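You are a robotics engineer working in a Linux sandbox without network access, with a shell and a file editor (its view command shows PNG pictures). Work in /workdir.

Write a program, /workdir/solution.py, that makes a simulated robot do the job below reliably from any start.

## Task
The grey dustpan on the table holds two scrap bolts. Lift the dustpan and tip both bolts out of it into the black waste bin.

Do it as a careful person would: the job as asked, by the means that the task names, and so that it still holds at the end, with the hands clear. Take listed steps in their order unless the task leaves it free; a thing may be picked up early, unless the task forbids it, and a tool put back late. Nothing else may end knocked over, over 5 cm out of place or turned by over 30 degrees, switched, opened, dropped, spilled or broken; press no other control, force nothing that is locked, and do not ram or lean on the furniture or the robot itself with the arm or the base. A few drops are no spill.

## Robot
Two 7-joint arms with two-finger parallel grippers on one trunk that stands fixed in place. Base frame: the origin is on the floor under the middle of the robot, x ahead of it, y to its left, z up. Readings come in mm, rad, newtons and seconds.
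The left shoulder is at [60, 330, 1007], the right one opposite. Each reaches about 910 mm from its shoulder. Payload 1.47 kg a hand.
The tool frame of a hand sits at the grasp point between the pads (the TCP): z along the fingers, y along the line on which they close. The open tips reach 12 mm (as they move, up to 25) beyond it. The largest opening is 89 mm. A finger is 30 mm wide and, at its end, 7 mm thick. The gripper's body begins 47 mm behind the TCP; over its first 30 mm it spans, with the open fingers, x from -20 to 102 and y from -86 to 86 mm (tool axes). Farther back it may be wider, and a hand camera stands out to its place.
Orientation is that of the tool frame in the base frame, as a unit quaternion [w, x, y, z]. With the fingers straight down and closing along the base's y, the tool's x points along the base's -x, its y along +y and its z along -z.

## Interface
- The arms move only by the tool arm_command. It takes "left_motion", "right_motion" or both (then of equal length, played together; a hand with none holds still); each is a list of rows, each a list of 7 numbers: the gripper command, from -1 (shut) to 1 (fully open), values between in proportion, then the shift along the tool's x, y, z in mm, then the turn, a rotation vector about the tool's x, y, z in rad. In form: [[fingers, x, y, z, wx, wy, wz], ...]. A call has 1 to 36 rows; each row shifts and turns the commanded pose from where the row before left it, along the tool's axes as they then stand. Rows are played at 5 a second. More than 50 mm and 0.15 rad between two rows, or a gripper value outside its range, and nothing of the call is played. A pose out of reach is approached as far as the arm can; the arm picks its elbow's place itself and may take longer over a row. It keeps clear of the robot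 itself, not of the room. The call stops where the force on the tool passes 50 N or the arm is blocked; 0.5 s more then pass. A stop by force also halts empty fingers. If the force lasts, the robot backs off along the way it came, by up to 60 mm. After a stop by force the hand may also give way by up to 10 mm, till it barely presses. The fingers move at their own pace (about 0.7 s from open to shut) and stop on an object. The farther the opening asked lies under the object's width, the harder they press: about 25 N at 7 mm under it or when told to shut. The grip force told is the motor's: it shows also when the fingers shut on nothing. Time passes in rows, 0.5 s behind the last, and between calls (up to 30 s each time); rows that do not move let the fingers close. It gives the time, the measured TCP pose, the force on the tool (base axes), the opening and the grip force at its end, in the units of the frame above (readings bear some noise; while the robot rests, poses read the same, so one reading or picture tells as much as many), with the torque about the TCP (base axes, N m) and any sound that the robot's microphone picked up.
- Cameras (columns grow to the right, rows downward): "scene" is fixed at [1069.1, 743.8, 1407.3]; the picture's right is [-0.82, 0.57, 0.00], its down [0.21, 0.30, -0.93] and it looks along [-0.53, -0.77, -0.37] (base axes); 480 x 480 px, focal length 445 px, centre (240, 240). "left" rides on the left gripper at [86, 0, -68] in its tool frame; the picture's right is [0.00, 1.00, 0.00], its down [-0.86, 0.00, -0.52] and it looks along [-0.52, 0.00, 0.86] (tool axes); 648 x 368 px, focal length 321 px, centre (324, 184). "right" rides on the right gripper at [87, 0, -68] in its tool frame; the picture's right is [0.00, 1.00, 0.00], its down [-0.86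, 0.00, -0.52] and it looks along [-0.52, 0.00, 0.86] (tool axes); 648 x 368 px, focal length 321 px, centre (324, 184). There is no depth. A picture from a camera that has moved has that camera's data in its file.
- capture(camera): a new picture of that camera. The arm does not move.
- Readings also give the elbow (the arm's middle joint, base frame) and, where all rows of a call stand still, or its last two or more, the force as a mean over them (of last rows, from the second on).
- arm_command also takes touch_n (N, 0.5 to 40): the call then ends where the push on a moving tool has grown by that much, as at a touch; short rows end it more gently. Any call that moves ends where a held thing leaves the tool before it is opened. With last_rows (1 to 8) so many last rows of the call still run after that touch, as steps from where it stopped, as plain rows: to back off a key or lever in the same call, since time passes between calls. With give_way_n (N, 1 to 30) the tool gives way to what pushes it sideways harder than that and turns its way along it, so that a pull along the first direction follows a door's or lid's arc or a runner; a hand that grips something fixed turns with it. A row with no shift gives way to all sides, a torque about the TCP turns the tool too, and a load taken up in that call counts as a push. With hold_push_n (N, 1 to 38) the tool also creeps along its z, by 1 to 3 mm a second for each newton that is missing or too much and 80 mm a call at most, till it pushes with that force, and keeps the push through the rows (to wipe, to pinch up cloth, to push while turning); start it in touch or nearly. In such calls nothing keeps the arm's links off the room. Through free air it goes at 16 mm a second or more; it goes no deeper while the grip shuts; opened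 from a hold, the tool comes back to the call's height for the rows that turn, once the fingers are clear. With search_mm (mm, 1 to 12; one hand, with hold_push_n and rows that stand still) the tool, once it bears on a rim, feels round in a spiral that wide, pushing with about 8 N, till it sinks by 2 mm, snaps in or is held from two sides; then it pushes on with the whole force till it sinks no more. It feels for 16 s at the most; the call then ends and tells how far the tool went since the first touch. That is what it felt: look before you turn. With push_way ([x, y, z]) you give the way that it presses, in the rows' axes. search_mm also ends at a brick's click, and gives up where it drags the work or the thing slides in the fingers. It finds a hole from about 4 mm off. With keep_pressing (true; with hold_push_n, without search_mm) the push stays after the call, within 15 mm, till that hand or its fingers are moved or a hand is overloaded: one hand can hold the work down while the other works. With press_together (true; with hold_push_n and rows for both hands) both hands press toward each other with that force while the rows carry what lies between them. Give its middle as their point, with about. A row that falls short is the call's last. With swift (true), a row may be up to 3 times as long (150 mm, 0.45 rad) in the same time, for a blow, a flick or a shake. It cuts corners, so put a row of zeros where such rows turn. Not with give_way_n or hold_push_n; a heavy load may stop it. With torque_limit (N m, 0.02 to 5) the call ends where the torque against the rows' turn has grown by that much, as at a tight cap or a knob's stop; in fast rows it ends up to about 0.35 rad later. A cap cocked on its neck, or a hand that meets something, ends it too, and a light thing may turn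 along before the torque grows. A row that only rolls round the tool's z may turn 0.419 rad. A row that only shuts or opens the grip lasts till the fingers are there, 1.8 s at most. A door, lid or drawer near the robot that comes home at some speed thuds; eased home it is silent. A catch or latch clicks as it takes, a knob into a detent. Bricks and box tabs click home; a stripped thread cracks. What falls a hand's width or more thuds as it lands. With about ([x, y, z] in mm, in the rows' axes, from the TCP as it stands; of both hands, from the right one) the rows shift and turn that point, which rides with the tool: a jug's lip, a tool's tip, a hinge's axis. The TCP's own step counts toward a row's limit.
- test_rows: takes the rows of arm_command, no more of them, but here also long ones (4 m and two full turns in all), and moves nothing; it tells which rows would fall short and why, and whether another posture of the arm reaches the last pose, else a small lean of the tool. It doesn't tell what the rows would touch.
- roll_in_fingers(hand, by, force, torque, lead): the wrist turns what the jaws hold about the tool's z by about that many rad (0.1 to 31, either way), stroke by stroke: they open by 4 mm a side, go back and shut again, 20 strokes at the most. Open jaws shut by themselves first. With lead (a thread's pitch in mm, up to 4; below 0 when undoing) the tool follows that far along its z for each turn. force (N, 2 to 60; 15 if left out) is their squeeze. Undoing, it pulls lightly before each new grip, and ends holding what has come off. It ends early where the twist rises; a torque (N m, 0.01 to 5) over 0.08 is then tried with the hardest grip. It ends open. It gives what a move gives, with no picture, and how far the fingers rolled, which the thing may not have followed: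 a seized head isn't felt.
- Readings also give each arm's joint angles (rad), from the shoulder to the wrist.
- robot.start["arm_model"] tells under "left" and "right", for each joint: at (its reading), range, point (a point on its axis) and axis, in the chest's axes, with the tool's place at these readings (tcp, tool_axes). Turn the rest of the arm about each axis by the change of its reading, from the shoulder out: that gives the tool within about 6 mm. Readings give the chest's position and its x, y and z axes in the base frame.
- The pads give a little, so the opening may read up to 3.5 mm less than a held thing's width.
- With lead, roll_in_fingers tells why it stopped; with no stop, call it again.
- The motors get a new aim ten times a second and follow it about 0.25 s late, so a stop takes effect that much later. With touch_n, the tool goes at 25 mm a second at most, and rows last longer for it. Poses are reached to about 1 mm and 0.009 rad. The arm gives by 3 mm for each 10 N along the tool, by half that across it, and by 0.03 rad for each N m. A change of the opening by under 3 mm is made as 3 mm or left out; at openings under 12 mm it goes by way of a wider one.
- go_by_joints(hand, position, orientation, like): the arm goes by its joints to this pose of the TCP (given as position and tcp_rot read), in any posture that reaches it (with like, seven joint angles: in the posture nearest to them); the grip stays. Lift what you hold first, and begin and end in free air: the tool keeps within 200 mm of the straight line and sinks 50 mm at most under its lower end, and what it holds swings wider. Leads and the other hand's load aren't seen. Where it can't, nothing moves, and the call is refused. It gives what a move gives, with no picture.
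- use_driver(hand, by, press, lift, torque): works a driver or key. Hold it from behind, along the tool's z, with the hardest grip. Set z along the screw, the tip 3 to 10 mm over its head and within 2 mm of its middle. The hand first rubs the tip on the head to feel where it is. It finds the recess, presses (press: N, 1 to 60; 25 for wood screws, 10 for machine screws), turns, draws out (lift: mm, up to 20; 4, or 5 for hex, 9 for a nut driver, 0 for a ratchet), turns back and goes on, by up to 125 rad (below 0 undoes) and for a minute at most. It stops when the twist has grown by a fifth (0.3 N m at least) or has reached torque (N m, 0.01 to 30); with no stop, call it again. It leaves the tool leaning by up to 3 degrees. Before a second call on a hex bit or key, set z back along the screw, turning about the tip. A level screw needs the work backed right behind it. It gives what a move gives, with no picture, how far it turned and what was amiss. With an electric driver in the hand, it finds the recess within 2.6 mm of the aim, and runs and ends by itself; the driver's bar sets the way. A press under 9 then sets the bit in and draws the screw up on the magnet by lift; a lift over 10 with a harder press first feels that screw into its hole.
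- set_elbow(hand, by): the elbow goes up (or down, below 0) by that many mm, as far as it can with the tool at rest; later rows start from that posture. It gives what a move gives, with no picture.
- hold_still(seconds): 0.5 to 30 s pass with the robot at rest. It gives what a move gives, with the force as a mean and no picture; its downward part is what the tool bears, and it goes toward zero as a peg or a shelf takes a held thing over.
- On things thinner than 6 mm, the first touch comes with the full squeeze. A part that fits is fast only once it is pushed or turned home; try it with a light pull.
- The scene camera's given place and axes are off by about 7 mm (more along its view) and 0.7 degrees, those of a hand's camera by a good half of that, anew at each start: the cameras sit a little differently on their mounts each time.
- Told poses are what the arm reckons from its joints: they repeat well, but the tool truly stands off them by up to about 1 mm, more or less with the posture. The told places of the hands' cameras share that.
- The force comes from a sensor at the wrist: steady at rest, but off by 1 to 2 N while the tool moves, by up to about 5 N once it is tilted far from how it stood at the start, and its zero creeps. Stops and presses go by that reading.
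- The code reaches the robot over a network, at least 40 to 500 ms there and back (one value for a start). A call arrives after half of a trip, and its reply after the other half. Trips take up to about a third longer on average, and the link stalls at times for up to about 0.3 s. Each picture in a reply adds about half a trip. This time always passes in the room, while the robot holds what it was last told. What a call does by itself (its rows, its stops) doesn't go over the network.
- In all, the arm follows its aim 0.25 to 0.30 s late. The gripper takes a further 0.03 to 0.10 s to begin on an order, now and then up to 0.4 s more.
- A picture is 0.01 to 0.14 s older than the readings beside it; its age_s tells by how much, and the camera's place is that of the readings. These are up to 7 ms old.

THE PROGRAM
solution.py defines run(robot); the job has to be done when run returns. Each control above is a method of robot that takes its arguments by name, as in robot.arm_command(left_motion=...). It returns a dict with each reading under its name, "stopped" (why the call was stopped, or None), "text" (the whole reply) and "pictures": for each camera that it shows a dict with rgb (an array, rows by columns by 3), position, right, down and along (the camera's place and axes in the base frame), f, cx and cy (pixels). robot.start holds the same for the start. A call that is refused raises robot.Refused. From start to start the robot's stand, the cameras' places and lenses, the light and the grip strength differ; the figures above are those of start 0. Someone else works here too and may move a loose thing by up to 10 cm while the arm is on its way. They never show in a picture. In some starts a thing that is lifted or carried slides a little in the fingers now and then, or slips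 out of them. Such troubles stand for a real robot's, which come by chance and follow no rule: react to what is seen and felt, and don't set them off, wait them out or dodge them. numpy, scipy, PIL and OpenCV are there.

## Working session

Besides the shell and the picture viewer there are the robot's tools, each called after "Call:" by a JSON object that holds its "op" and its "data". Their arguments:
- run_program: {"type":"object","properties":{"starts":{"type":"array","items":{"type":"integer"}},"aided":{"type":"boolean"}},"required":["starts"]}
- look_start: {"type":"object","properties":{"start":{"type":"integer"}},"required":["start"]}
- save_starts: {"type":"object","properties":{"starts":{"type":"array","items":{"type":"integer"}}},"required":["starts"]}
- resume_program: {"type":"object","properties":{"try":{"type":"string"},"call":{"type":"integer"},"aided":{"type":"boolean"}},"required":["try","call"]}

Start 0 reads:
t: 0.0
left_position: [283.4, 149.2, 1332.8]
left_tcp_rot: [0.0, 0.0, 1.0, 0.0]
left_force: [0.0, 0.0, 0.0]
left_wrist_torque: [0.0, 0.0, 0.0]
left_grip_width: 88.9
left_gripper_force: 0.1
left_joint angles: [0.81, -0.204, -0.091, 1.096, -0.024, 2.248, -2.435]
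left_elbow: [58.1, 339.1, 1304.9]
right_position: [306.0, -95.0, 1300.6]
right_tcp_rot: [0.0, 0.0, 1.0, 0.0]
right_force: [0.0, 0.0, 0.0]
right_wrist_torque: [0.0, 0.0, 0.0]
right_grip_width: 88.9
right_gripper_force: 0.0
right_joint angles: [0.74, -0.141, 0.017, 1.169, 0.002, 2.114, -2.382]
right_elbow: [67.0, -322.1, 1303.9]
chest position: [0.1, 0.1, 1007.0]
chest axes: [[1.0, -0.0002, 0.0], [0.0002, 1.0, 0.0], [0.0, 0.0, 1.0]]
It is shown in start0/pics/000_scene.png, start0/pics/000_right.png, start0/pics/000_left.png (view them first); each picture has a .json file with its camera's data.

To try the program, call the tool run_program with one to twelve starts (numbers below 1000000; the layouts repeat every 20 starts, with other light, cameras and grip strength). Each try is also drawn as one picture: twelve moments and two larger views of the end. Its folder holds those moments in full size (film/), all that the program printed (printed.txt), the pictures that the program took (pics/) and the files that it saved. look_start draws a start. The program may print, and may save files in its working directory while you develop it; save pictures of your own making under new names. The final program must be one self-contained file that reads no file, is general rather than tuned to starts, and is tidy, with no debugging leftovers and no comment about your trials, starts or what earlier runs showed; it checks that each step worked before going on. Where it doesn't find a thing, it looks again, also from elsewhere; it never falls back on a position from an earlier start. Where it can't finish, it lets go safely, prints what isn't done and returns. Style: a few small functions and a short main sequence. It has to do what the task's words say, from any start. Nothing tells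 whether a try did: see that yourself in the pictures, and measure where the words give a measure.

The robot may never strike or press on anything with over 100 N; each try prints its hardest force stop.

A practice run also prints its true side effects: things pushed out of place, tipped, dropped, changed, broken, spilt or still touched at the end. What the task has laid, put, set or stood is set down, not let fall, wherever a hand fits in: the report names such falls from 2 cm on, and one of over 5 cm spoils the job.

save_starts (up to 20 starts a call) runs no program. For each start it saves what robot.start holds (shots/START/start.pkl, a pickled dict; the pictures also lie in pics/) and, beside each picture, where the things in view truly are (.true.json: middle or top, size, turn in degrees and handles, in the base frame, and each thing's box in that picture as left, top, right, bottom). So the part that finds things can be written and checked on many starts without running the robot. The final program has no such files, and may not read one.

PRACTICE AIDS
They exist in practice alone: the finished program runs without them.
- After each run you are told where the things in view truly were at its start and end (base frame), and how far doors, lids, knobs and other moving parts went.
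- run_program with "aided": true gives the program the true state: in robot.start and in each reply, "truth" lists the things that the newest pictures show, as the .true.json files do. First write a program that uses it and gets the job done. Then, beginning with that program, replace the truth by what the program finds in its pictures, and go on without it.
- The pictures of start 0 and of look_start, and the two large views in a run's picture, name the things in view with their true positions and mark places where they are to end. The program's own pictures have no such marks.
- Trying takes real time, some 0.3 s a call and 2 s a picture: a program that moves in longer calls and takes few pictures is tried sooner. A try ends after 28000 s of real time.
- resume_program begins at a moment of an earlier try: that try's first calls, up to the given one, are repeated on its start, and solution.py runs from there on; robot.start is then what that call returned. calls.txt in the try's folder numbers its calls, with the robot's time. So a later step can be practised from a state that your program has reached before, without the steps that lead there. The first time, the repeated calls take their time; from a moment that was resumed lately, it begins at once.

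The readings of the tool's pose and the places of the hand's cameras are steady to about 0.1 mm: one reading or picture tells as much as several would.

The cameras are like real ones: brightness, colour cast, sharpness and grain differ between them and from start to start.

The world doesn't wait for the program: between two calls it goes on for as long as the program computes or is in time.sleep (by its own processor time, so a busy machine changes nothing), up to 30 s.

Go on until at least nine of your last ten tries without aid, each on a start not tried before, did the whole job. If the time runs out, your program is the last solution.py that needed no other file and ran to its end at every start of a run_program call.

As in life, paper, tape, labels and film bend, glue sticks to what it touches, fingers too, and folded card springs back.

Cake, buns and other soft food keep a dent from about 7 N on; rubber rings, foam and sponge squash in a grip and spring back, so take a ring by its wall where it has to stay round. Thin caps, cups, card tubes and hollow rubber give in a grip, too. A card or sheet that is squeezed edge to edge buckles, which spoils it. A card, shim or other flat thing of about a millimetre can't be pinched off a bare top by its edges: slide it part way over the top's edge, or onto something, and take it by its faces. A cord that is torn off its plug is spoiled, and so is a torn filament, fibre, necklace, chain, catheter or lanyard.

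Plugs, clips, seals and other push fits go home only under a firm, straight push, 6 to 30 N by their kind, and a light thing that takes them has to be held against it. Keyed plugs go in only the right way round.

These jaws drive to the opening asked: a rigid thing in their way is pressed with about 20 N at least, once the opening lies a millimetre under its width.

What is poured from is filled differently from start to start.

```bash
cd /workdir; ls -laR . | head -50; cat start0/pics/*.json; nproc; free -g; python3 -c "import sys, numpy, scipy, cv2; print(sys.version, numpy.__version__, scipy.__version__, cv2.__version__)"; pip list 2>/dev/null
```

```text
.:
total 16
drwxr-xr-x  4 agent agent 4096 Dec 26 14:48 .
drwxr-xr-x 22 root  root  4096 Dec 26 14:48 ..
drwxr-xr-x  2 agent agent 4096 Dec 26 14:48 pics
drwxr-xr-x  3 agent agent 4096 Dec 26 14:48 start0

./pics:
total 8
drwxr-xr-x 2 agent agent 4096 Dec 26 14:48 .
drwxr-xr-x 4 agent agent 4096 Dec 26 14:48 ..

./start0:
total 12
drwxr-xr-x 3 agent agent 4096 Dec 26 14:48 .
drwxr-xr-x 4 agent agent 4096 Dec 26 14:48 ..
drwxr-xr-x 2 agent agent 4096 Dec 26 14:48 pics

./start0/pics:
total 1064
drwxr-xr-x 2 agent agent   4096 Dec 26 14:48 .
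drwxr-xr-x 3 agent agent   4096 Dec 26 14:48 ..
-rw-r--r-- 1 agent agent    193 Jan  1  1970 000_left.json
-rw-r--r-- 1 agent agent 327599 Jan  1  1970 000_left.png
-rw-r--r-- 1 agent agent    189 Jan  1  1970 000_right.json
-rw-r--r-- 1 agent agent 296605 Jan  1  1970 000_right.png
-rw-r--r-- 1 agent agent    196 Jan  1  1970 000_scene.json
-rw-r--r-- 1 agent agent 440187 Jan  1  1970 000_scene.png
{"position": [195.7, 150.2, 1399.3], "right": [0.0001, 1.0, 0.0003], "down": [0.8562, -0.0003, 0.5167], "along": [0.5167, 0.0002, -0.8562], "f": 320.9, "cx": 324.0, "cy": 184.0, "age_s": 0.046}{"position": [219.3, -95.1, 1367.7], "right": [0.0006, 1.0, 0.0], "down": [0.8559, -0.0006, 0.517], "along": [0.517, -0.0003, -0.8559], "f": 320.9, "cx": 324.0, "cy": 184.0, "age_s": 0.026}{"position": [1069.1, 743.8, 1407.3], "right": [-0.8235, 0.5673, 0.0], "down": [0.2083, 0.3023, -0.9302], "along": [-0.5277, -0.766, -0.3671], "f": 445.1, "cx": 240.0, "cy": 240.0, "age_s": 0.127}2
               total        used        free      shared  buff/cache   available
Mem:               3           0           3           0           0           3
Swap:              0           0           0
3.13.15 (main, Aug  5 2026, 12:25:43) [GCC 15.3.0] 2.3.5 1.16.1 4.12.0
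```

View /workdir/start0/pics/000_scene.png

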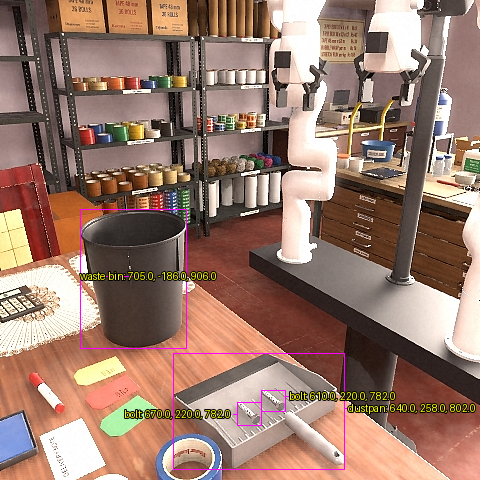

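View /workdir/start0/pics/000_right.png

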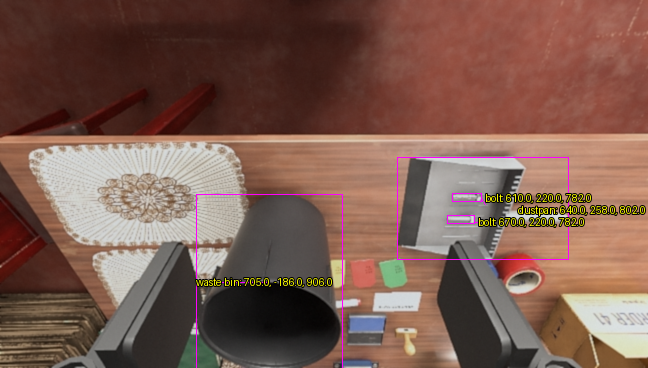

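View /workdir/start0/pics/000_left.png

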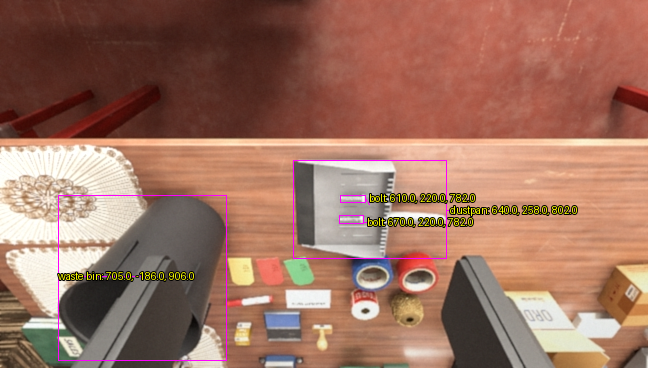

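Call:
{"op": "save_starts", "data": {"starts": [0,1,2,3,4,5,6,7,8,9,10,11,12,13,14,15,16,17,18,19]}}

```text
shots/0: start.pkl, pics/000_scene.true.json, pics/000_right.true.json, pics/000_left.true.json
shots/1: start.pkl, pics/000_scene.true.json, pics/000_right.true.json, pics/000_left.true.json
shots/2: start.pkl, pics/000_scene.true.json, pics/000_right.true.json, pics/000_left.true.json
shots/3: start.pkl, pics/000_scene.true.json, pics/000_right.true.json, pics/000_left.true.json
shots/4: start.pkl, pics/000_scene.true.json, pics/000_right.true.json, pics/000_left.true.json
shots/5: start.pkl, pics/000_scene.true.json, pics/000_right.true.json, pics/000_left.true.json
shots/6: start.pkl, pics/000_scene.true.json, pics/000_right.true.json, pics/000_left.true.json
shots/7: start.pkl, pics/000_scene.true.json, pics/000_right.true.json, pics/000_left.true.json
shots/8: start.pkl, pics/000_scene.true.json, pics/000_right.true.json, pics/000_left.true.json
shots/9: start.pkl, pics/000_scene.true.json, pics/000_right.true.json, pics/000_left.true.json
shots/10: start.pkl, pics/000_scene.true.json, pics/000_right.true.json, pics/000_left.true.json
shots/11: start.pkl, pics/000_scene.true.json, pics/000_right.true.json, pics/000_left.true.json
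shots/12: start.pkl, pics/000_scene.true.json, pics/000_right.true.json, pics/000_left.true.json
shots/13: start.pkl, pics/000_scene.true.json, pics/000_right.true.json, pics/000_left.true.json
shots/14: start.pkl, pics/000_scene.true.json, pics/000_right.true.json, pics/000_left.true.json
shots/15: start.pkl, pics/000_scene.true.json, pics/000_right.true.json, pics/000_left.true.json
shots/16: start.pkl, pics/000_scene.true.json, pics/000_right.true.json, pics/000_left.true.json
shots/17: start.pkl, pics/000_scene.true.json, pics/000_right.true.json, pics/000_left.true.json
shots/18: start.pkl, pics/000_scene.true.json, pics/000_right.true.json, pics/000_left.true.json
shots/19: start.pkl, pics/000_scene.true.json, pics/000_right.true.json, pics/000_left.true.json
```

```bash
cd /workdir; ls -R shots/0; cat shots/0/pics/000_scene.true.json; echo; python3 - <<'E'
import pickle, json, numpy as np
s=pickle.load(open('shots/0/start.pkl','rb'))
for k,v in s.items():
    if k=='pictures':
        for c,p in v.items(): print(c,{a:(b if a!='rgb' else b.shape) for a,b in p.items()})
    else: print(k,':',v)
for i in range(20):
    s=pickle.load(open(f'shots/{i}/start.pkl','rb'))
    print(i, s['left_position'], s['right_position'], s['chest position'], s['pictures']['scene']['position'], s['pictures']['left']['f'])
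    seen={}
    for c in ['scene','left','right']:
        t=json.load(open(f'shots/{i}/pics/000_{c}.true.json'))
        if c=='scene': print('   ',t)
E
```

```text
shots/0:
pics
start.pkl

shots/0/pics:
000_left.json
000_left.png
000_left.true.json
000_right.json
000_right.png
000_right.true.json
000_scene.json
000_scene.png
000_scene.true.json
{"time_s": 0.0, "things": [{"name": "dustpan", "centre": [640.0, 258.0, 802.0], "size": [343.0, 245.0, 64.0], "yaw": -90.0, "tilt": 0, "foot_top_z": [770.0, 834.0], "handles": [[640.0, 376.0, 819.0]], "box": [173, 353, 344, 469]}, {"name": "waste bin", "centre": [705.0, -186.0, 906.0], "size": [240.0, 240.0, 270.0], "yaw": -90.0, "tilt": 0, "foot_top_z": [770.0, 1042.0], "box": [80, 209, 186, 348]}, {"name": "bolt", "centre": [670.0, 220.0, 782.0], "size": [58.0, 20.0, 17.0], "yaw": -90.0, "tilt": 0, "foot_top_z": [773.0, 791.0], "box": [237, 402, 261, 425]}, {"name": "bolt", "centre": [610.0, 220.0, 782.0], "size": [58.0, 20.0, 17.0], "yaw": -90.0, "tilt": 0, "foot_top_z": [773.0, 791.0], "box": [261, 390, 285, 411]}]}
stopped : None
text : t: 0.0
left_position: [283.4, 149.2, 1332.8]
left_tcp_rot: [0.0, 0.0, 1.0, 0.0]
left_force: [0.0, 0.0, 0.0]
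left_wrist_torque: [0.0, 0.0, 0.0]
left_grip_width: 88.9
left_gripper_force: 0.1
left_joint angles: [0.81, -0.204, -0.091, 1.096, -0.024, 2.248, -2.435]
left_elbow: [58.1, 339.1, 1304.9]
right_position: [306.0, -95.0, 1300.6]
right_tcp_rot: [0.0, 0.0, 1.0, 0.0]
right_force: [0.0, 0.0, 0.0]
right_wrist_torque: [0.0, 0.0, 0.0]
right_grip_width: 88.9
right_gripper_force: 0.0
right_joint angles: [0.74, -0.141, 0.017, 1.169, 0.002, 2.114, -2.382]
right_elbow: [67.0, -322.1, 1303.9]
chest position: [0.1, 0.1, 1007.0]
chest axes: [[1.0, -0.0002, 0.0], [0.0002, 1.0, 0.0], [0.0, 0.0, 1.0]]
t : 0.0
left_position : [283.4, 149.2, 1332.8]
left_tcp_rot : [0.0, 0.0, 1.0, 0.0]
left_force : [0.0, 0.0, 0.0]
left_wrist_torque : [0.0, 0.0, 0.0]
left_grip_width : 88.9
left_gripper_force : 0.1
left_joint angles : [0.81, -0.204, -0.091, 1.096, -0.024, 2.248, -2.435]
left_elbow : [58.1, 339.1, 1304.9]
right_position : [306.0, -95.0, 1300.6]
right_tcp_rot : [0.0, 0.0, 1.0, 0.0]
right_force : [0.0, 0.0, 0.0]
right_wrist_torque : [0.0, 0.0, 0.0]
right_grip_width : 88.9
right_gripper_force : 0.0
right_joint angles : [0.74, -0.141, 0.017, 1.169, 0.002, 2.114, -2.382]
right_elbow : [67.0, -322.1, 1303.9]
chest position : [0.1, 0.1, 1007.0]
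chest axes : [[1.0, -0.0002, 0.0], [0.0002, 1.0, 0.0], [0.0, 0.0, 1.0]]
scene {'position': array([1069.1,  743.8, 1407.3]), 'right': array([-0.8235,  0.5673,  0.    ]), 'down': array([ 0.2083,  0.3023, -0.9302]), 'along': array([-0.5277, -0.766 , -0.3671]), 'f': 445.1, 'cx': 240.0, 'cy': 240.0, 'age_s': 0.127, 'rgb': (480, 480, 3)}
right {'position': array([ 219.3,  -95.1, 1367.7]), 'right': array([6.e-04, 1.e+00, 0.e+00]), 'down': array([ 8.559e-01, -6.000e-04,  5.170e-01]), 'along': array([ 5.170e-01, -3.000e-04, -8.559e-01]), 'f': 320.9, 'cx': 324.0, 'cy': 184.0, 'age_s': 0.026, 'rgb': (368, 648, 3)}
left {'position': array([ 195.7,  150.2, 1399.3]), 'right': array([1.e-04, 1.e+00, 3.e-04]), 'down': array([ 8.562e-01, -3.000e-04,  5.167e-01]), 'along': array([ 5.167e-01,  2.000e-04, -8.562e-01]), 'f': 320.9, 'cx': 324.0, 'cy': 184.0, 'age_s': 0.046, 'rgb': (368, 648, 3)}
arm_model : {'left': {'at': [0.80983, -0.20333, -0.09093, 1.09676, -0.02391, 2.24746, -2.43543], 'range': [[-3.05433, 3.05433], [-2.02458, 2.05949], [-3.05433, 3.05433], [-0.05236, 3.15905], [-3.05433, 3.05433], [-1.65806, 3.10669], [-3.05433, 3.05433]], 'point': [[60.0, 330.0, 0.0], [60.0, 330.0, 0.0], [19.2, 372.9, 287.0], [58.0, 339.1, 297.5], [225.4, 198.6, 572.4], [225.4, 198.6, 572.4], [283.3, 149.4, 475.4]], 'axis': [[0.0, 0.0, -1.0], [0.7242, 0.6896, 0.0], [0.1393, -0.1463, -0.9794], [0.6599, 0.7511, -0.0183], [-0.5933, 0.506, -0.6261], [0.6487, 0.761, 0.0003], [-0.0001, -0.0003, 1.0]], 'slides': [False, False, False, False, False, False, False], 'tcp': [283.3, 149.4, 325.6], 'tool_axes': [[-1.0, -0.0003, -0.0001], [-0.0003, 1.0, 0.0003], [0.0001, 0.0003, -1.0]]}, 'right': {'at': [0.74054, -0.14102, 0.0178, 1.16972, 0.00244, 2.11272, -2.38185], 'range': [[-3.05433, 3.05433], [-2.02458, 2.05949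], [-3.05433, 3.05433], [-0.05236, 3.15905], [-3.05433, 3.05433], [-1.65806, 3.10669], [-3.05433, 3.05433]], 'point': [[60.0, -330.0, 0.0], [60.0, -330.0, 0.0], [29.6, -357.8, 290.1], [67.3, -322.0, 297.5], [250.9, -147.3, 540.5], [250.9, -147.3, 540.5], [306.1, -95.0, 443.5]], 'axis': [[0.0, 0.0, 1.0], [-0.6747, 0.7381, 0.0], [-0.1037, -0.0948, 0.9901], [-0.6876, 0.7261, -0.0025], [0.6211, 0.59, 0.5159], [-0.6885, 0.7252, -0.0005], [0.0004, -0.0003, -1.0]], 'slides': [False, False, False, False, False, False, False], 'tcp': [306.1, -95.1, 293.7], 'tool_axes': [[-1.0, 0.0004, -0.0003], [0.0004, 1.0, -0.0003], [0.0004, -0.0003, -1.0]]}}
0 [283.4, 149.2, 1332.8] [306.0, -95.0, 1300.6] [0.1, 0.1, 1007.0] [1069.1  743.8 1407.3] 320.9
    {'time_s': 0.0, 'things': [{'name': 'dustpan', 'centre': [640.0, 258.0, 802.0], 'size': [343.0, 245.0, 64.0], 'yaw': -90.0, 'tilt': 0, 'foot_top_z': [770.0, 834.0], 'handles': [[640.0, 376.0, 819.0]], 'box': [173, 353, 344, 469]}, {'name': 'waste bin', 'centre': [705.0, -186.0, 906.0], 'size': [240.0, 240.0, 270.0], 'yaw': -90.0, 'tilt': 0, 'foot_top_z': [770.0, 1042.0], 'box': [80, 209, 186, 348]}, {'name': 'bolt', 'centre': [670.0, 220.0, 782.0], 'size': [58.0, 20.0, 17.0], 'yaw': -90.0, 'tilt': 0, 'foot_top_z': [773.0, 791.0], 'box': [237, 402, 261, 425]}, {'name': 'bolt', 'centre': [610.0, 220.0, 782.0], 'size': [58.0, 20.0, 17.0], 'yaw': -90.0, 'tilt': 0, 'foot_top_z': [773.0, 791.0], 'box': [261, 390, 285, 411]}]}
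1 [295.5, 122.3, 1300.5] [289.8, -136.8, 1300.8] [0.1, -0.0, 1006.8] [ 833.2  917.5 1324.7] 320.9
    {'time_s': 0.0, 'things': [{'name': 'dustpan', 'centre': [690.0, 258.0, 802.0], 'size': [343.0, 245.0, 64.0], 'yaw': -90.0, 'tilt': 0, 'foot_top_z': [770.0, 834.0], 'handles': [[690.0, 376.0, 819.0]], 'box': [139, 349, 283, 455]}, {'name': 'waste bin', 'centre': [755.0, -186.0, 906.0], 'size': [240.0, 240.0, 270.0], 'yaw': -90.0, 'tilt': 0, 'foot_top_z': [770.0, 1042.0], 'box': [97, 202, 193, 325]}, {'name': 'bolt', 'centre': [720.0, 220.0, 782.0], 'size': [58.0, 20.0, 17.0], 'yaw': -90.0, 'tilt': 0, 'foot_top_z': [773.0, 791.0], 'box': [187, 383, 200, 406]}, {'name': 'bolt', 'centre': [660.0, 220.0, 782.0], 'size': [58.0, 20.0, 17.0], 'yaw': -90.0, 'tilt': 0, 'foot_top_z': [773.0, 791.0], 'box': [217, 378, 231, 400]}]}
2 [288.6, 139.6, 1320.7] [285.8, -144.8, 1321.5] [-0.1, 0.1, 1007.0] [ 888.2  841.2 1356.9] 320.9
    {'time_s': 0.0, 'things': [{'name': 'dustpan', 'centre': [690.0, 208.0, 802.0], 'size': [343.0, 245.0, 64.0], 'yaw': -90.0, 'tilt': 0, 'foot_top_z': [770.0, 834.0], 'handles': [[690.0, 326.0, 819.0]], 'box': [133, 355, 281, 467]}, {'name': 'waste bin', 'centre': [755.0, -236.0, 906.0], 'size': [240.0, 240.0, 270.0], 'yaw': -90.0, 'tilt': 0, 'foot_top_z': [770.0, 1042.0], 'box': [79, 208, 178, 335]}, {'name': 'bolt', 'centre': [720.0, 170.0, 782.0], 'size': [58.0, 20.0, 17.0], 'yaw': -90.0, 'tilt': 0, 'foot_top_z': [773.0, 791.0], 'box': [184, 394, 200, 418]}, {'name': 'bolt', 'centre': [660.0, 170.0, 782.0], 'size': [58.0, 20.0, 17.0], 'yaw': -90.0, 'tilt': 0, 'foot_top_z': [773.0, 791.0], 'box': [213, 387, 229, 409]}]}
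3 [278.2, 159.5, 1301.0] [294.2, -127.2, 1301.1] [0.1, 0.1, 1007.0] [ 933.5 1210.2 1444.5] 320.9
    {'time_s': 0.0, 'things': [{'name': 'dustpan', 'centre': [640.0, 258.0, 802.0], 'size': [343.0, 245.0, 64.0], 'yaw': -90.0, 'tilt': 0, 'foot_top_z': [770.0, 834.0], 'handles': [[640.0, 376.0, 819.0]], 'box': [155, 366, 304, 452]}, {'name': 'waste bin', 'centre': [705.0, -186.0, 906.0], 'size': [240.0, 240.0, 270.0], 'yaw': -90.0, 'tilt': 0, 'foot_top_z': [770.0, 1042.0], 'box': [101, 209, 203, 344]}, {'name': 'bolt', 'centre': [670.0, 220.0, 782.0], 'size': [58.0, 20.0, 17.0], 'yaw': -90.0, 'tilt': 0, 'foot_top_z': [773.0, 791.0], 'box': [207, 398, 223, 414]}, {'name': 'bolt', 'centre': [610.0, 220.0, 782.0], 'size': [58.0, 20.0, 17.0], 'yaw': -90.0, 'tilt': 0, 'foot_top_z': [773.0, 791.0], 'box': [237, 393, 253, 409]}]}
4 [295.6, 122.9, 1301.6] [292.6, -130.9, 1300.9] [0.2, -0.2, 1007.0] [ 819.6  917.6 1337.1] 320.9
    {'time_s': 0.0, 'things': [{'name': 'dustpan', 'centre': [690.0, 258.0, 802.0], 'size': [343.0, 245.0, 64.0], 'yaw': -90.0, 'tilt': 0, 'foot_top_z': [770.0, 834.0], 'handles': [[690.0, 376.0, 819.0]], 'box': [142, 348, 283, 456]}, {'name': 'waste bin', 'centre': [755.0, -186.0, 906.0], 'size': [240.0, 240.0, 270.0], 'yaw': -90.0, 'tilt': 0, 'foot_top_z': [770.0, 1042.0], 'box': [101, 200, 197, 323]}, {'name': 'bolt', 'centre': [720.0, 220.0, 782.0], 'size': [58.0, 20.0, 17.0], 'yaw': -90.0, 'tilt': 0, 'foot_top_z': [773.0, 791.0], 'box': [189, 382, 202, 405]}, {'name': 'bolt', 'centre': [660.0, 220.0, 782.0], 'size': [58.0, 20.0, 17.0], 'yaw': -90.0, 'tilt': 0, 'foot_top_z': [773.0, 791.0], 'box': [218, 377, 232, 399]}]}
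5 [309.0, 87.1, 1300.7] [284.1, -148.2, 1300.9] [0.1, -0.0, 1007.0] [ 986.2  802.3 1342.7] 320.9
    {'time_s': 0.0, 'things': [{'name': 'dustpan', 'centre': [690.0, 208.0, 802.0], 'size': [343.0, 245.0, 64.0], 'yaw': -90.0, 'tilt': 0, 'foot_top_z': [770.0, 834.0], 'handles': [[690.0, 326.0, 819.0]], 'box': [156, 363, 315, 474]}, {'name': 'waste bin', 'centre': [755.0, -236.0, 906.0], 'size': [240.0, 240.0, 270.0], 'yaw': -90.0, 'tilt': 0, 'foot_top_z': [770.0, 1042.0], 'box': [91, 216, 192, 346]}, {'name': 'bolt', 'centre': [720.0, 170.0, 782.0], 'size': [58.0, 20.0, 17.0], 'yaw': -90.0, 'tilt': 0, 'foot_top_z': [773.0, 791.0], 'box': [213, 404, 232, 427]}, {'name': 'bolt', 'centre': [660.0, 170.0, 782.0], 'size': [58.0, 20.0, 17.0], 'yaw': -90.0, 'tilt': 0, 'foot_top_z': [773.0, 791.0], 'box': [241, 395, 261, 417]}]}
6 [298.6, 115.0, 1301.3] [286.4, -144.5, 1300.9] [0.1, -0.1, 1007.0] [1361.6 -327.6 1245. ] 320.9
    {'time_s': 0.0, 'things': [{'name': 'dustpan', 'centre': [640.0, 258.0, 802.0], 'size': [343.0, 245.0, 64.0], 'yaw': -90.0, 'tilt': 0, 'foot_top_z': [770.0, 834.0], 'handles': [[640.0, 377.0, 819.0]], 'box': [271, 370, 435, 469]}, {'name': 'waste bin', 'centre': [705.0, -186.0, 906.0], 'size': [240.0, 240.0, 270.0], 'yaw': -90.0, 'tilt': 0, 'foot_top_z': [770.0, 1042.0], 'box': [81, 304, 243, 480]}, {'name': 'bolt', 'centre': [670.0, 220.0, 782.0], 'size': [58.0, 20.0, 17.0], 'yaw': -90.0, 'tilt': 0, 'foot_top_z': [773.0, 791.0], 'box': [351, 414, 378, 429]}, {'name': 'bolt', 'centre': [610.0, 220.0, 782.0], 'size': [58.0, 20.0, 17.0], 'yaw': -90.0, 'tilt': 0, 'foot_top_z': [773.0, 791.0], 'box': [334, 401, 360, 414]}]}
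7 [301.5, 108.6, 1300.9] [297.6, -117.6, 1300.4] [-0.0, -0.0, 1007.1] [1428.4   45.5 1469.6] 320.9
    {'time_s': 0.0, 'things': [{'name': 'dustpan', 'centre': [690.0, 258.0, 802.0], 'size': [343.0, 245.0, 64.0], 'yaw': -90.0, 'tilt': 0, 'foot_top_z': [770.0, 834.0], 'handles': [[690.0, 376.0, 819.0]], 'box': [284, 344, 453, 446]}, {'name': 'waste bin', 'centre': [755.0, -186.0, 906.0], 'size': [240.0, 240.0, 270.0], 'yaw': -90.0, 'tilt': 0, 'foot_top_z': [770.0, 1042.0], 'box': [72, 264, 208, 446]}, {'name': 'bolt', 'centre': [720.0, 220.0, 782.0], 'size': [58.0, 20.0, 17.0], 'yaw': -90.0, 'tilt': 0, 'foot_top_z': [773.0, 791.0], 'box': [335, 399, 364, 409]}, {'name': 'bolt', 'centre': [660.0, 220.0, 782.0], 'size': [58.0, 20.0, 17.0], 'yaw': -90.0, 'tilt': 0, 'foot_top_z': [773.0, 791.0], 'box': [332, 379, 359, 388]}]}
8 [300.5, 110.9, 1300.9] [291.0, -133.9, 1301.3] [0.0, 0.1, 1007.0] [1170.3  645.2 1418.1] 320.9
    {'time_s': 0.0, 'things': [{'name': 'dustpan', 'centre': [690.0, 208.0, 802.0], 'size': [343.0, 245.0, 64.0], 'yaw': -90.0, 'tilt': 0, 'foot_top_z': [770.0, 834.0], 'handles': [[690.0, 326.0, 819.0]], 'box': [190, 374, 379, 480]}, {'name': 'waste bin', 'centre': [755.0, -236.0, 906.0], 'size': [240.0, 240.0, 270.0], 'yaw': -90.0, 'tilt': 0, 'foot_top_z': [770.0, 1042.0], 'box': [81, 230, 191, 376]}, {'name': 'bolt', 'centre': [720.0, 170.0, 782.0], 'size': [58.0, 20.0, 17.0], 'yaw': -90.0, 'tilt': 0, 'foot_top_z': [773.0, 791.0], 'box': [259, 428, 285, 452]}, {'name': 'bolt', 'centre': [660.0, 170.0, 782.0], 'size': [58.0, 20.0, 17.0], 'yaw': -90.0, 'tilt': 0, 'foot_top_z': [773.0, 791.0], 'box': [282, 414, 308, 435]}]}
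9 [279.9, 155.7, 1300.8] [306.8, -92.5, 1300.4] [-0.1, -0.1, 1007.1] [1315.  -346.3 1380.4] 320.9
    {'time_s': 0.0, 'things': [{'name': 'dustpan', 'centre': [640.0, 258.0, 802.0], 'size': [343.0, 245.0, 64.0], 'yaw': -90.0, 'tilt': 0, 'foot_top_z': [770.0, 834.0], 'handles': [[640.0, 376.0, 819.0]], 'box': [272, 353, 437, 470]}, {'name': 'waste bin', 'centre': [705.0, -186.0, 906.0], 'size': [240.0, 240.0, 270.0], 'yaw': -90.0, 'tilt': 0, 'foot_top_z': [770.0, 1042.0], 'box': [81, 312, 252, 480]}, {'name': 'bolt', 'centre': [670.0, 220.0, 782.0], 'size': [58.0, 20.0, 17.0], 'yaw': -90.0, 'tilt': 0, 'foot_top_z': [773.0, 791.0], 'box': [354, 404, 381, 421]}, {'name': 'bolt', 'centre': [610.0, 220.0, 782.0], 'size': [58.0, 20.0, 17.0], 'yaw': -90.0, 'tilt': 0, 'foot_top_z': [773.0, 791.0], 'box': [336, 388, 362, 404]}]}
10 [300.0, 111.8, 1321.3] [305.3, -98.2, 1301.5] [0.0, -0.0, 1006.9] [1464.9  -53.1 1342.3] 320.9
    {'time_s': 0.0, 'things': [{'name': 'dustpan', 'centre': [690.0, 258.0, 802.0], 'size': [343.0, 245.0, 64.0], 'yaw': -90.0, 'tilt': 0, 'foot_top_z': [770.0, 834.0], 'handles': [[690.0, 376.0, 819.0]], 'box': [283, 358, 460, 457]}, {'name': 'waste bin', 'centre': [755.0, -186.0, 906.0], 'size': [240.0, 240.0, 270.0], 'yaw': -90.0, 'tilt': 0, 'foot_top_z': [770.0, 1042.0], 'box': [67, 280, 213, 480]}, {'name': 'bolt', 'centre': [720.0, 220.0, 782.0], 'size': [58.0, 20.0, 17.0], 'yaw': -90.0, 'tilt': 0, 'foot_top_z': [773.0, 791.0], 'box': [347, 409, 377, 420]}, {'name': 'bolt', 'centre': [660.0, 220.0, 782.0], 'size': [58.0, 20.0, 17.0], 'yaw': -90.0, 'tilt': 0, 'foot_top_z': [773.0, 791.0], 'box': [339, 391, 367, 401]}]}
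11 [300.5, 112.4, 1300.6] [275.9, -163.4, 1300.9] [0.0, -0.1, 1007.1] [1236.8 -601.9 1301.7] 320.9
    {'time_s': 0.0, 'things': [{'name': 'dustpan', 'centre': [690.0, 208.0, 802.0], 'size': [343.0, 245.0, 64.0], 'yaw': -90.0, 'tilt': 0, 'foot_top_z': [770.0, 834.0], 'handles': [[690.0, 327.0, 819.0]], 'box': [299, 361, 431, 469]}, {'name': 'waste bin', 'centre': [755.0, -236.0, 906.0], 'size': [240.0, 240.0, 270.0], 'yaw': -90.0, 'tilt': 0, 'foot_top_z': [770.0, 1042.0], 'box': [129, 324, 308, 480]}, {'name': 'bolt', 'centre': [720.0, 170.0, 782.0], 'size': [58.0, 20.0, 17.0], 'yaw': -90.0, 'tilt': 0, 'foot_top_z': [773.0, 791.0], 'box': [357, 405, 379, 423]}, {'name': 'bolt', 'centre': [660.0, 170.0, 782.0], 'size': [58.0, 20.0, 17.0], 'yaw': -90.0, 'tilt': 0, 'foot_top_z': [773.0, 791.0], 'box': [334, 395, 355, 411]}]}
12 [280.7, 154.6, 1321.8] [298.2, -117.2, 1300.5] [0.1, -0.0, 1006.8] [ 965.9 1142.9 1595.6] 320.9
    {'time_s': 0.0, 'things': [{'name': 'dustpan', 'centre': [640.0, 258.0, 802.0], 'size': [343.0, 245.0, 64.0], 'yaw': -90.0, 'tilt': 0, 'foot_top_z': [770.0, 834.0], 'handles': [[640.0, 376.0, 819.0]], 'box': [165, 346, 307, 445]}, {'name': 'waste bin', 'centre': [705.0, -186.0, 906.0], 'size': [240.0, 240.0, 270.0], 'yaw': -90.0, 'tilt': 0, 'foot_top_z': [770.0, 1042.0], 'box': [104, 192, 203, 324]}, {'name': 'bolt', 'centre': [670.0, 220.0, 782.0], 'size': [58.0, 20.0, 17.0], 'yaw': -90.0, 'tilt': 0, 'foot_top_z': [773.0, 791.0], 'box': [216, 383, 232, 404]}, {'name': 'bolt', 'centre': [610.0, 220.0, 782.0], 'size': [58.0, 20.0, 17.0], 'yaw': -90.0, 'tilt': 0, 'foot_top_z': [773.0, 791.0], 'box': [243, 377, 259, 397]}]}
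13 [299.4, 114.4, 1301.1] [288.3, -139.0, 1301.2] [-0.0, -0.1, 1007.0] [ 970.4  874.6 1283.5] 320.9
    {'time_s': 0.0, 'things': [{'name': 'dustpan', 'centre': [690.0, 258.0, 802.0], 'size': [343.0, 245.0, 64.0], 'yaw': -90.0, 'tilt': 0, 'foot_top_z': [770.0, 834.0], 'handles': [[690.0, 376.0, 819.0]], 'box': [157, 366, 323, 471]}, {'name': 'waste bin', 'centre': [755.0, -186.0, 906.0], 'size': [240.0, 240.0, 270.0], 'yaw': -90.0, 'tilt': 0, 'foot_top_z': [770.0, 1042.0], 'box': [98, 215, 201, 346]}, {'name': 'bolt', 'centre': [720.0, 220.0, 782.0], 'size': [58.0, 20.0, 17.0], 'yaw': -90.0, 'tilt': 0, 'foot_top_z': [773.0, 791.0], 'box': [216, 403, 235, 426]}, {'name': 'bolt', 'centre': [660.0, 220.0, 782.0], 'size': [58.0, 20.0, 17.0], 'yaw': -90.0, 'tilt': 0, 'foot_top_z': [773.0, 791.0], 'box': [246, 396, 266, 414]}]}
14 [298.7, 115.4, 1301.2] [296.2, -122.4, 1300.9] [-0.0, -0.1, 1007.2] [1236.6 -574.2 1379.3] 320.9
    {'time_s': 0.0, 'things': [{'name': 'dustpan', 'centre': [690.0, 208.0, 802.0], 'size': [343.0, 245.0, 64.0], 'yaw': -90.0, 'tilt': 0, 'foot_top_z': [770.0, 834.0], 'handles': [[690.0, 326.0, 819.0]], 'box': [293, 339, 423, 450]}, {'name': 'waste bin', 'centre': [755.0, -236.0, 906.0], 'size': [240.0, 240.0, 270.0], 'yaw': -90.0, 'tilt': 0, 'foot_top_z': [770.0, 1042.0], 'box': [127, 315, 302, 480]}, {'name': 'bolt', 'centre': [720.0, 170.0, 782.0], 'size': [58.0, 20.0, 17.0], 'yaw': -90.0, 'tilt': 0, 'foot_top_z': [773.0, 791.0], 'box': [350, 384, 372, 402]}, {'name': 'bolt', 'centre': [660.0, 170.0, 782.0], 'size': [58.0, 20.0, 17.0], 'yaw': -90.0, 'tilt': 0, 'foot_top_z': [773.0, 791.0], 'box': [328, 372, 349, 389]}]}
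15 [283.1, 150.2, 1301.1] [298.6, -116.9, 1300.5] [-0.2, -0.0, 1007.1] [1109.8  756.8 1272.1] 320.9
    {'time_s': 0.0, 'things': [{'name': 'dustpan', 'centre': [640.0, 258.0, 802.0], 'size': [343.0, 245.0, 64.0], 'yaw': -90.0, 'tilt': 0, 'foot_top_z': [770.0, 834.0], 'handles': [[640.0, 376.0, 819.0]], 'box': [168, 382, 372, 480]}, {'name': 'waste bin', 'centre': [705.0, -186.0, 906.0], 'size': [240.0, 240.0, 270.0], 'yaw': -90.0, 'tilt': 0, 'foot_top_z': [770.0, 1042.0], 'box': [66, 233, 181, 380]}, {'name': 'bolt', 'centre': [670.0, 220.0, 782.0], 'size': [58.0, 20.0, 17.0], 'yaw': -90.0, 'tilt': 0, 'foot_top_z': [773.0, 791.0], 'box': [242, 428, 270, 452]}, {'name': 'bolt', 'centre': [610.0, 220.0, 782.0], 'size': [58.0, 20.0, 17.0], 'yaw': -90.0, 'tilt': 0, 'foot_top_z': [773.0, 791.0], 'box': [269, 416, 297, 437]}]}
16 [302.1, 106.1, 1301.5] [288.6, -138.0, 1300.9] [-0.1, 0.0, 1006.9] [1191.   691.9 1382.6] 320.9
    {'time_s': 0.0, 'things': [{'name': 'dustpan', 'centre': [690.0, 258.0, 802.0], 'size': [343.0, 245.0, 64.0], 'yaw': -90.0, 'tilt': 0, 'foot_top_z': [770.0, 834.0], 'handles': [[690.0, 376.0, 819.0]], 'box': [181, 371, 379, 480]}, {'name': 'waste bin', 'centre': [755.0, -186.0, 906.0], 'size': [240.0, 240.0, 270.0], 'yaw': -90.0, 'tilt': 0, 'foot_top_z': [770.0, 1042.0], 'box': [69, 226, 182, 374]}, {'name': 'bolt', 'centre': [720.0, 220.0, 782.0], 'size': [58.0, 20.0, 17.0], 'yaw': -90.0, 'tilt': 0, 'foot_top_z': [773.0, 791.0], 'box': [252, 422, 280, 445]}, {'name': 'bolt', 'centre': [660.0, 220.0, 782.0], 'size': [58.0, 20.0, 17.0], 'yaw': -90.0, 'tilt': 0, 'foot_top_z': [773.0, 791.0], 'box': [276, 408, 303, 429]}]}
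17 [305.8, 95.0, 1301.2] [294.1, -127.4, 1332.3] [0.1, -0.1, 1007.1] [ 907.7  845.2 1309.6] 320.9
    {'time_s': 0.0, 'things': [{'name': 'dustpan', 'centre': [690.0, 208.0, 802.0], 'size': [343.0, 245.0, 64.0], 'yaw': -90.0, 'tilt': 0, 'foot_top_z': [770.0, 834.0], 'handles': [[690.0, 326.0, 819.0]], 'box': [151, 351, 304, 453]}, {'name': 'waste bin', 'centre': [755.0, -236.0, 906.0], 'size': [240.0, 240.0, 270.0], 'yaw': -90.0, 'tilt': 0, 'foot_top_z': [770.0, 1042.0], 'box': [98, 205, 196, 331]}, {'name': 'bolt', 'centre': [720.0, 170.0, 782.0], 'size': [58.0, 20.0, 17.0], 'yaw': -90.0, 'tilt': 0, 'foot_top_z': [773.0, 791.0], 'box': [204, 386, 220, 408]}, {'name': 'bolt', 'centre': [660.0, 170.0, 782.0], 'size': [58.0, 20.0, 17.0], 'yaw': -90.0, 'tilt': 0, 'foot_top_z': [773.0, 791.0], 'box': [233, 380, 250, 400]}]}
18 [285.5, 145.7, 1301.8] [290.5, -134.7, 1301.2] [0.2, -0.1, 1007.0] [1338.  -364.9 1379.8] 320.9
    {'time_s': 0.0, 'things': [{'name': 'dustpan', 'centre': [690.0, 258.0, 802.0], 'size': [343.0, 245.0, 64.0], 'yaw': -90.0, 'tilt': 0, 'foot_top_z': [770.0, 834.0], 'handles': [[690.0, 376.0, 819.0]], 'box': [264, 355, 424, 469]}, {'name': 'waste bin', 'centre': [755.0, -186.0, 906.0], 'size': [240.0, 240.0, 270.0], 'yaw': -90.0, 'tilt': 0, 'foot_top_z': [770.0, 1042.0], 'box': [83, 315, 251, 480]}, {'name': 'bolt', 'centre': [720.0, 220.0, 782.0], 'size': [58.0, 20.0, 17.0], 'yaw': -90.0, 'tilt': 0, 'foot_top_z': [773.0, 791.0], 'box': [345, 405, 371, 421]}, {'name': 'bolt', 'centre': [660.0, 220.0, 782.0], 'size': [58.0, 20.0, 17.0], 'yaw': -90.0, 'tilt': 0, 'foot_top_z': [773.0, 791.0], 'box': [327, 390, 352, 405]}]}
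19 [301.8, 106.4, 1301.4] [288.0, -140.9, 1301.0] [0.2, -0.1, 1007.0] [ 747.4  874.5 1376.3] 320.9
    {'time_s': 0.0, 'things': [{'name': 'dustpan', 'centre': [690.0, 208.0, 802.0], 'size': [343.0, 245.0, 64.0], 'yaw': -90.0, 'tilt': 0, 'foot_top_z': [770.0, 834.0], 'handles': [[690.0, 327.0, 819.0]], 'box': [129, 344, 261, 452]}, {'name': 'waste bin', 'centre': [755.0, -236.0, 906.0], 'size': [240.0, 240.0, 270.0], 'yaw': -90.0, 'tilt': 0, 'foot_top_z': [770.0, 1042.0], 'box': [101, 198, 193, 316]}, {'name': 'bolt', 'centre': [720.0, 170.0, 782.0], 'size': [58.0, 20.0, 17.0], 'yaw': -90.0, 'tilt': 0, 'foot_top_z': [773.0, 791.0], 'box': [174, 377, 184, 399]}, {'name': 'bolt', 'centre': [660.0, 170.0, 782.0], 'size': [58.0, 20.0, 17.0], 'yaw': -90.0, 'tilt': 0, 'foot_top_z': [773.0, 791.0], 'box': [203, 373, 214, 395]}]}
```

```bash
cd /workdir; mkdir -p view; python3 - <<'E'
from PIL import Image
for cam,(w,h),cols in [('scene',(400,400),5),('left',(486,276),4),('right',(486,276),4)]:
    rows=20//cols
    M=Image.new('RGB',(w*cols,h*rows))
    for i in range(20):
        M.paste(Image.open(f'shots/{i}/pics/000_{cam}.png').resize((w,h),Image.LANCZOS),(w*(i%cols),h*(i//cols)))
    M.save(f'view/all_{cam}.png')
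E
```

```text
(no output)
```

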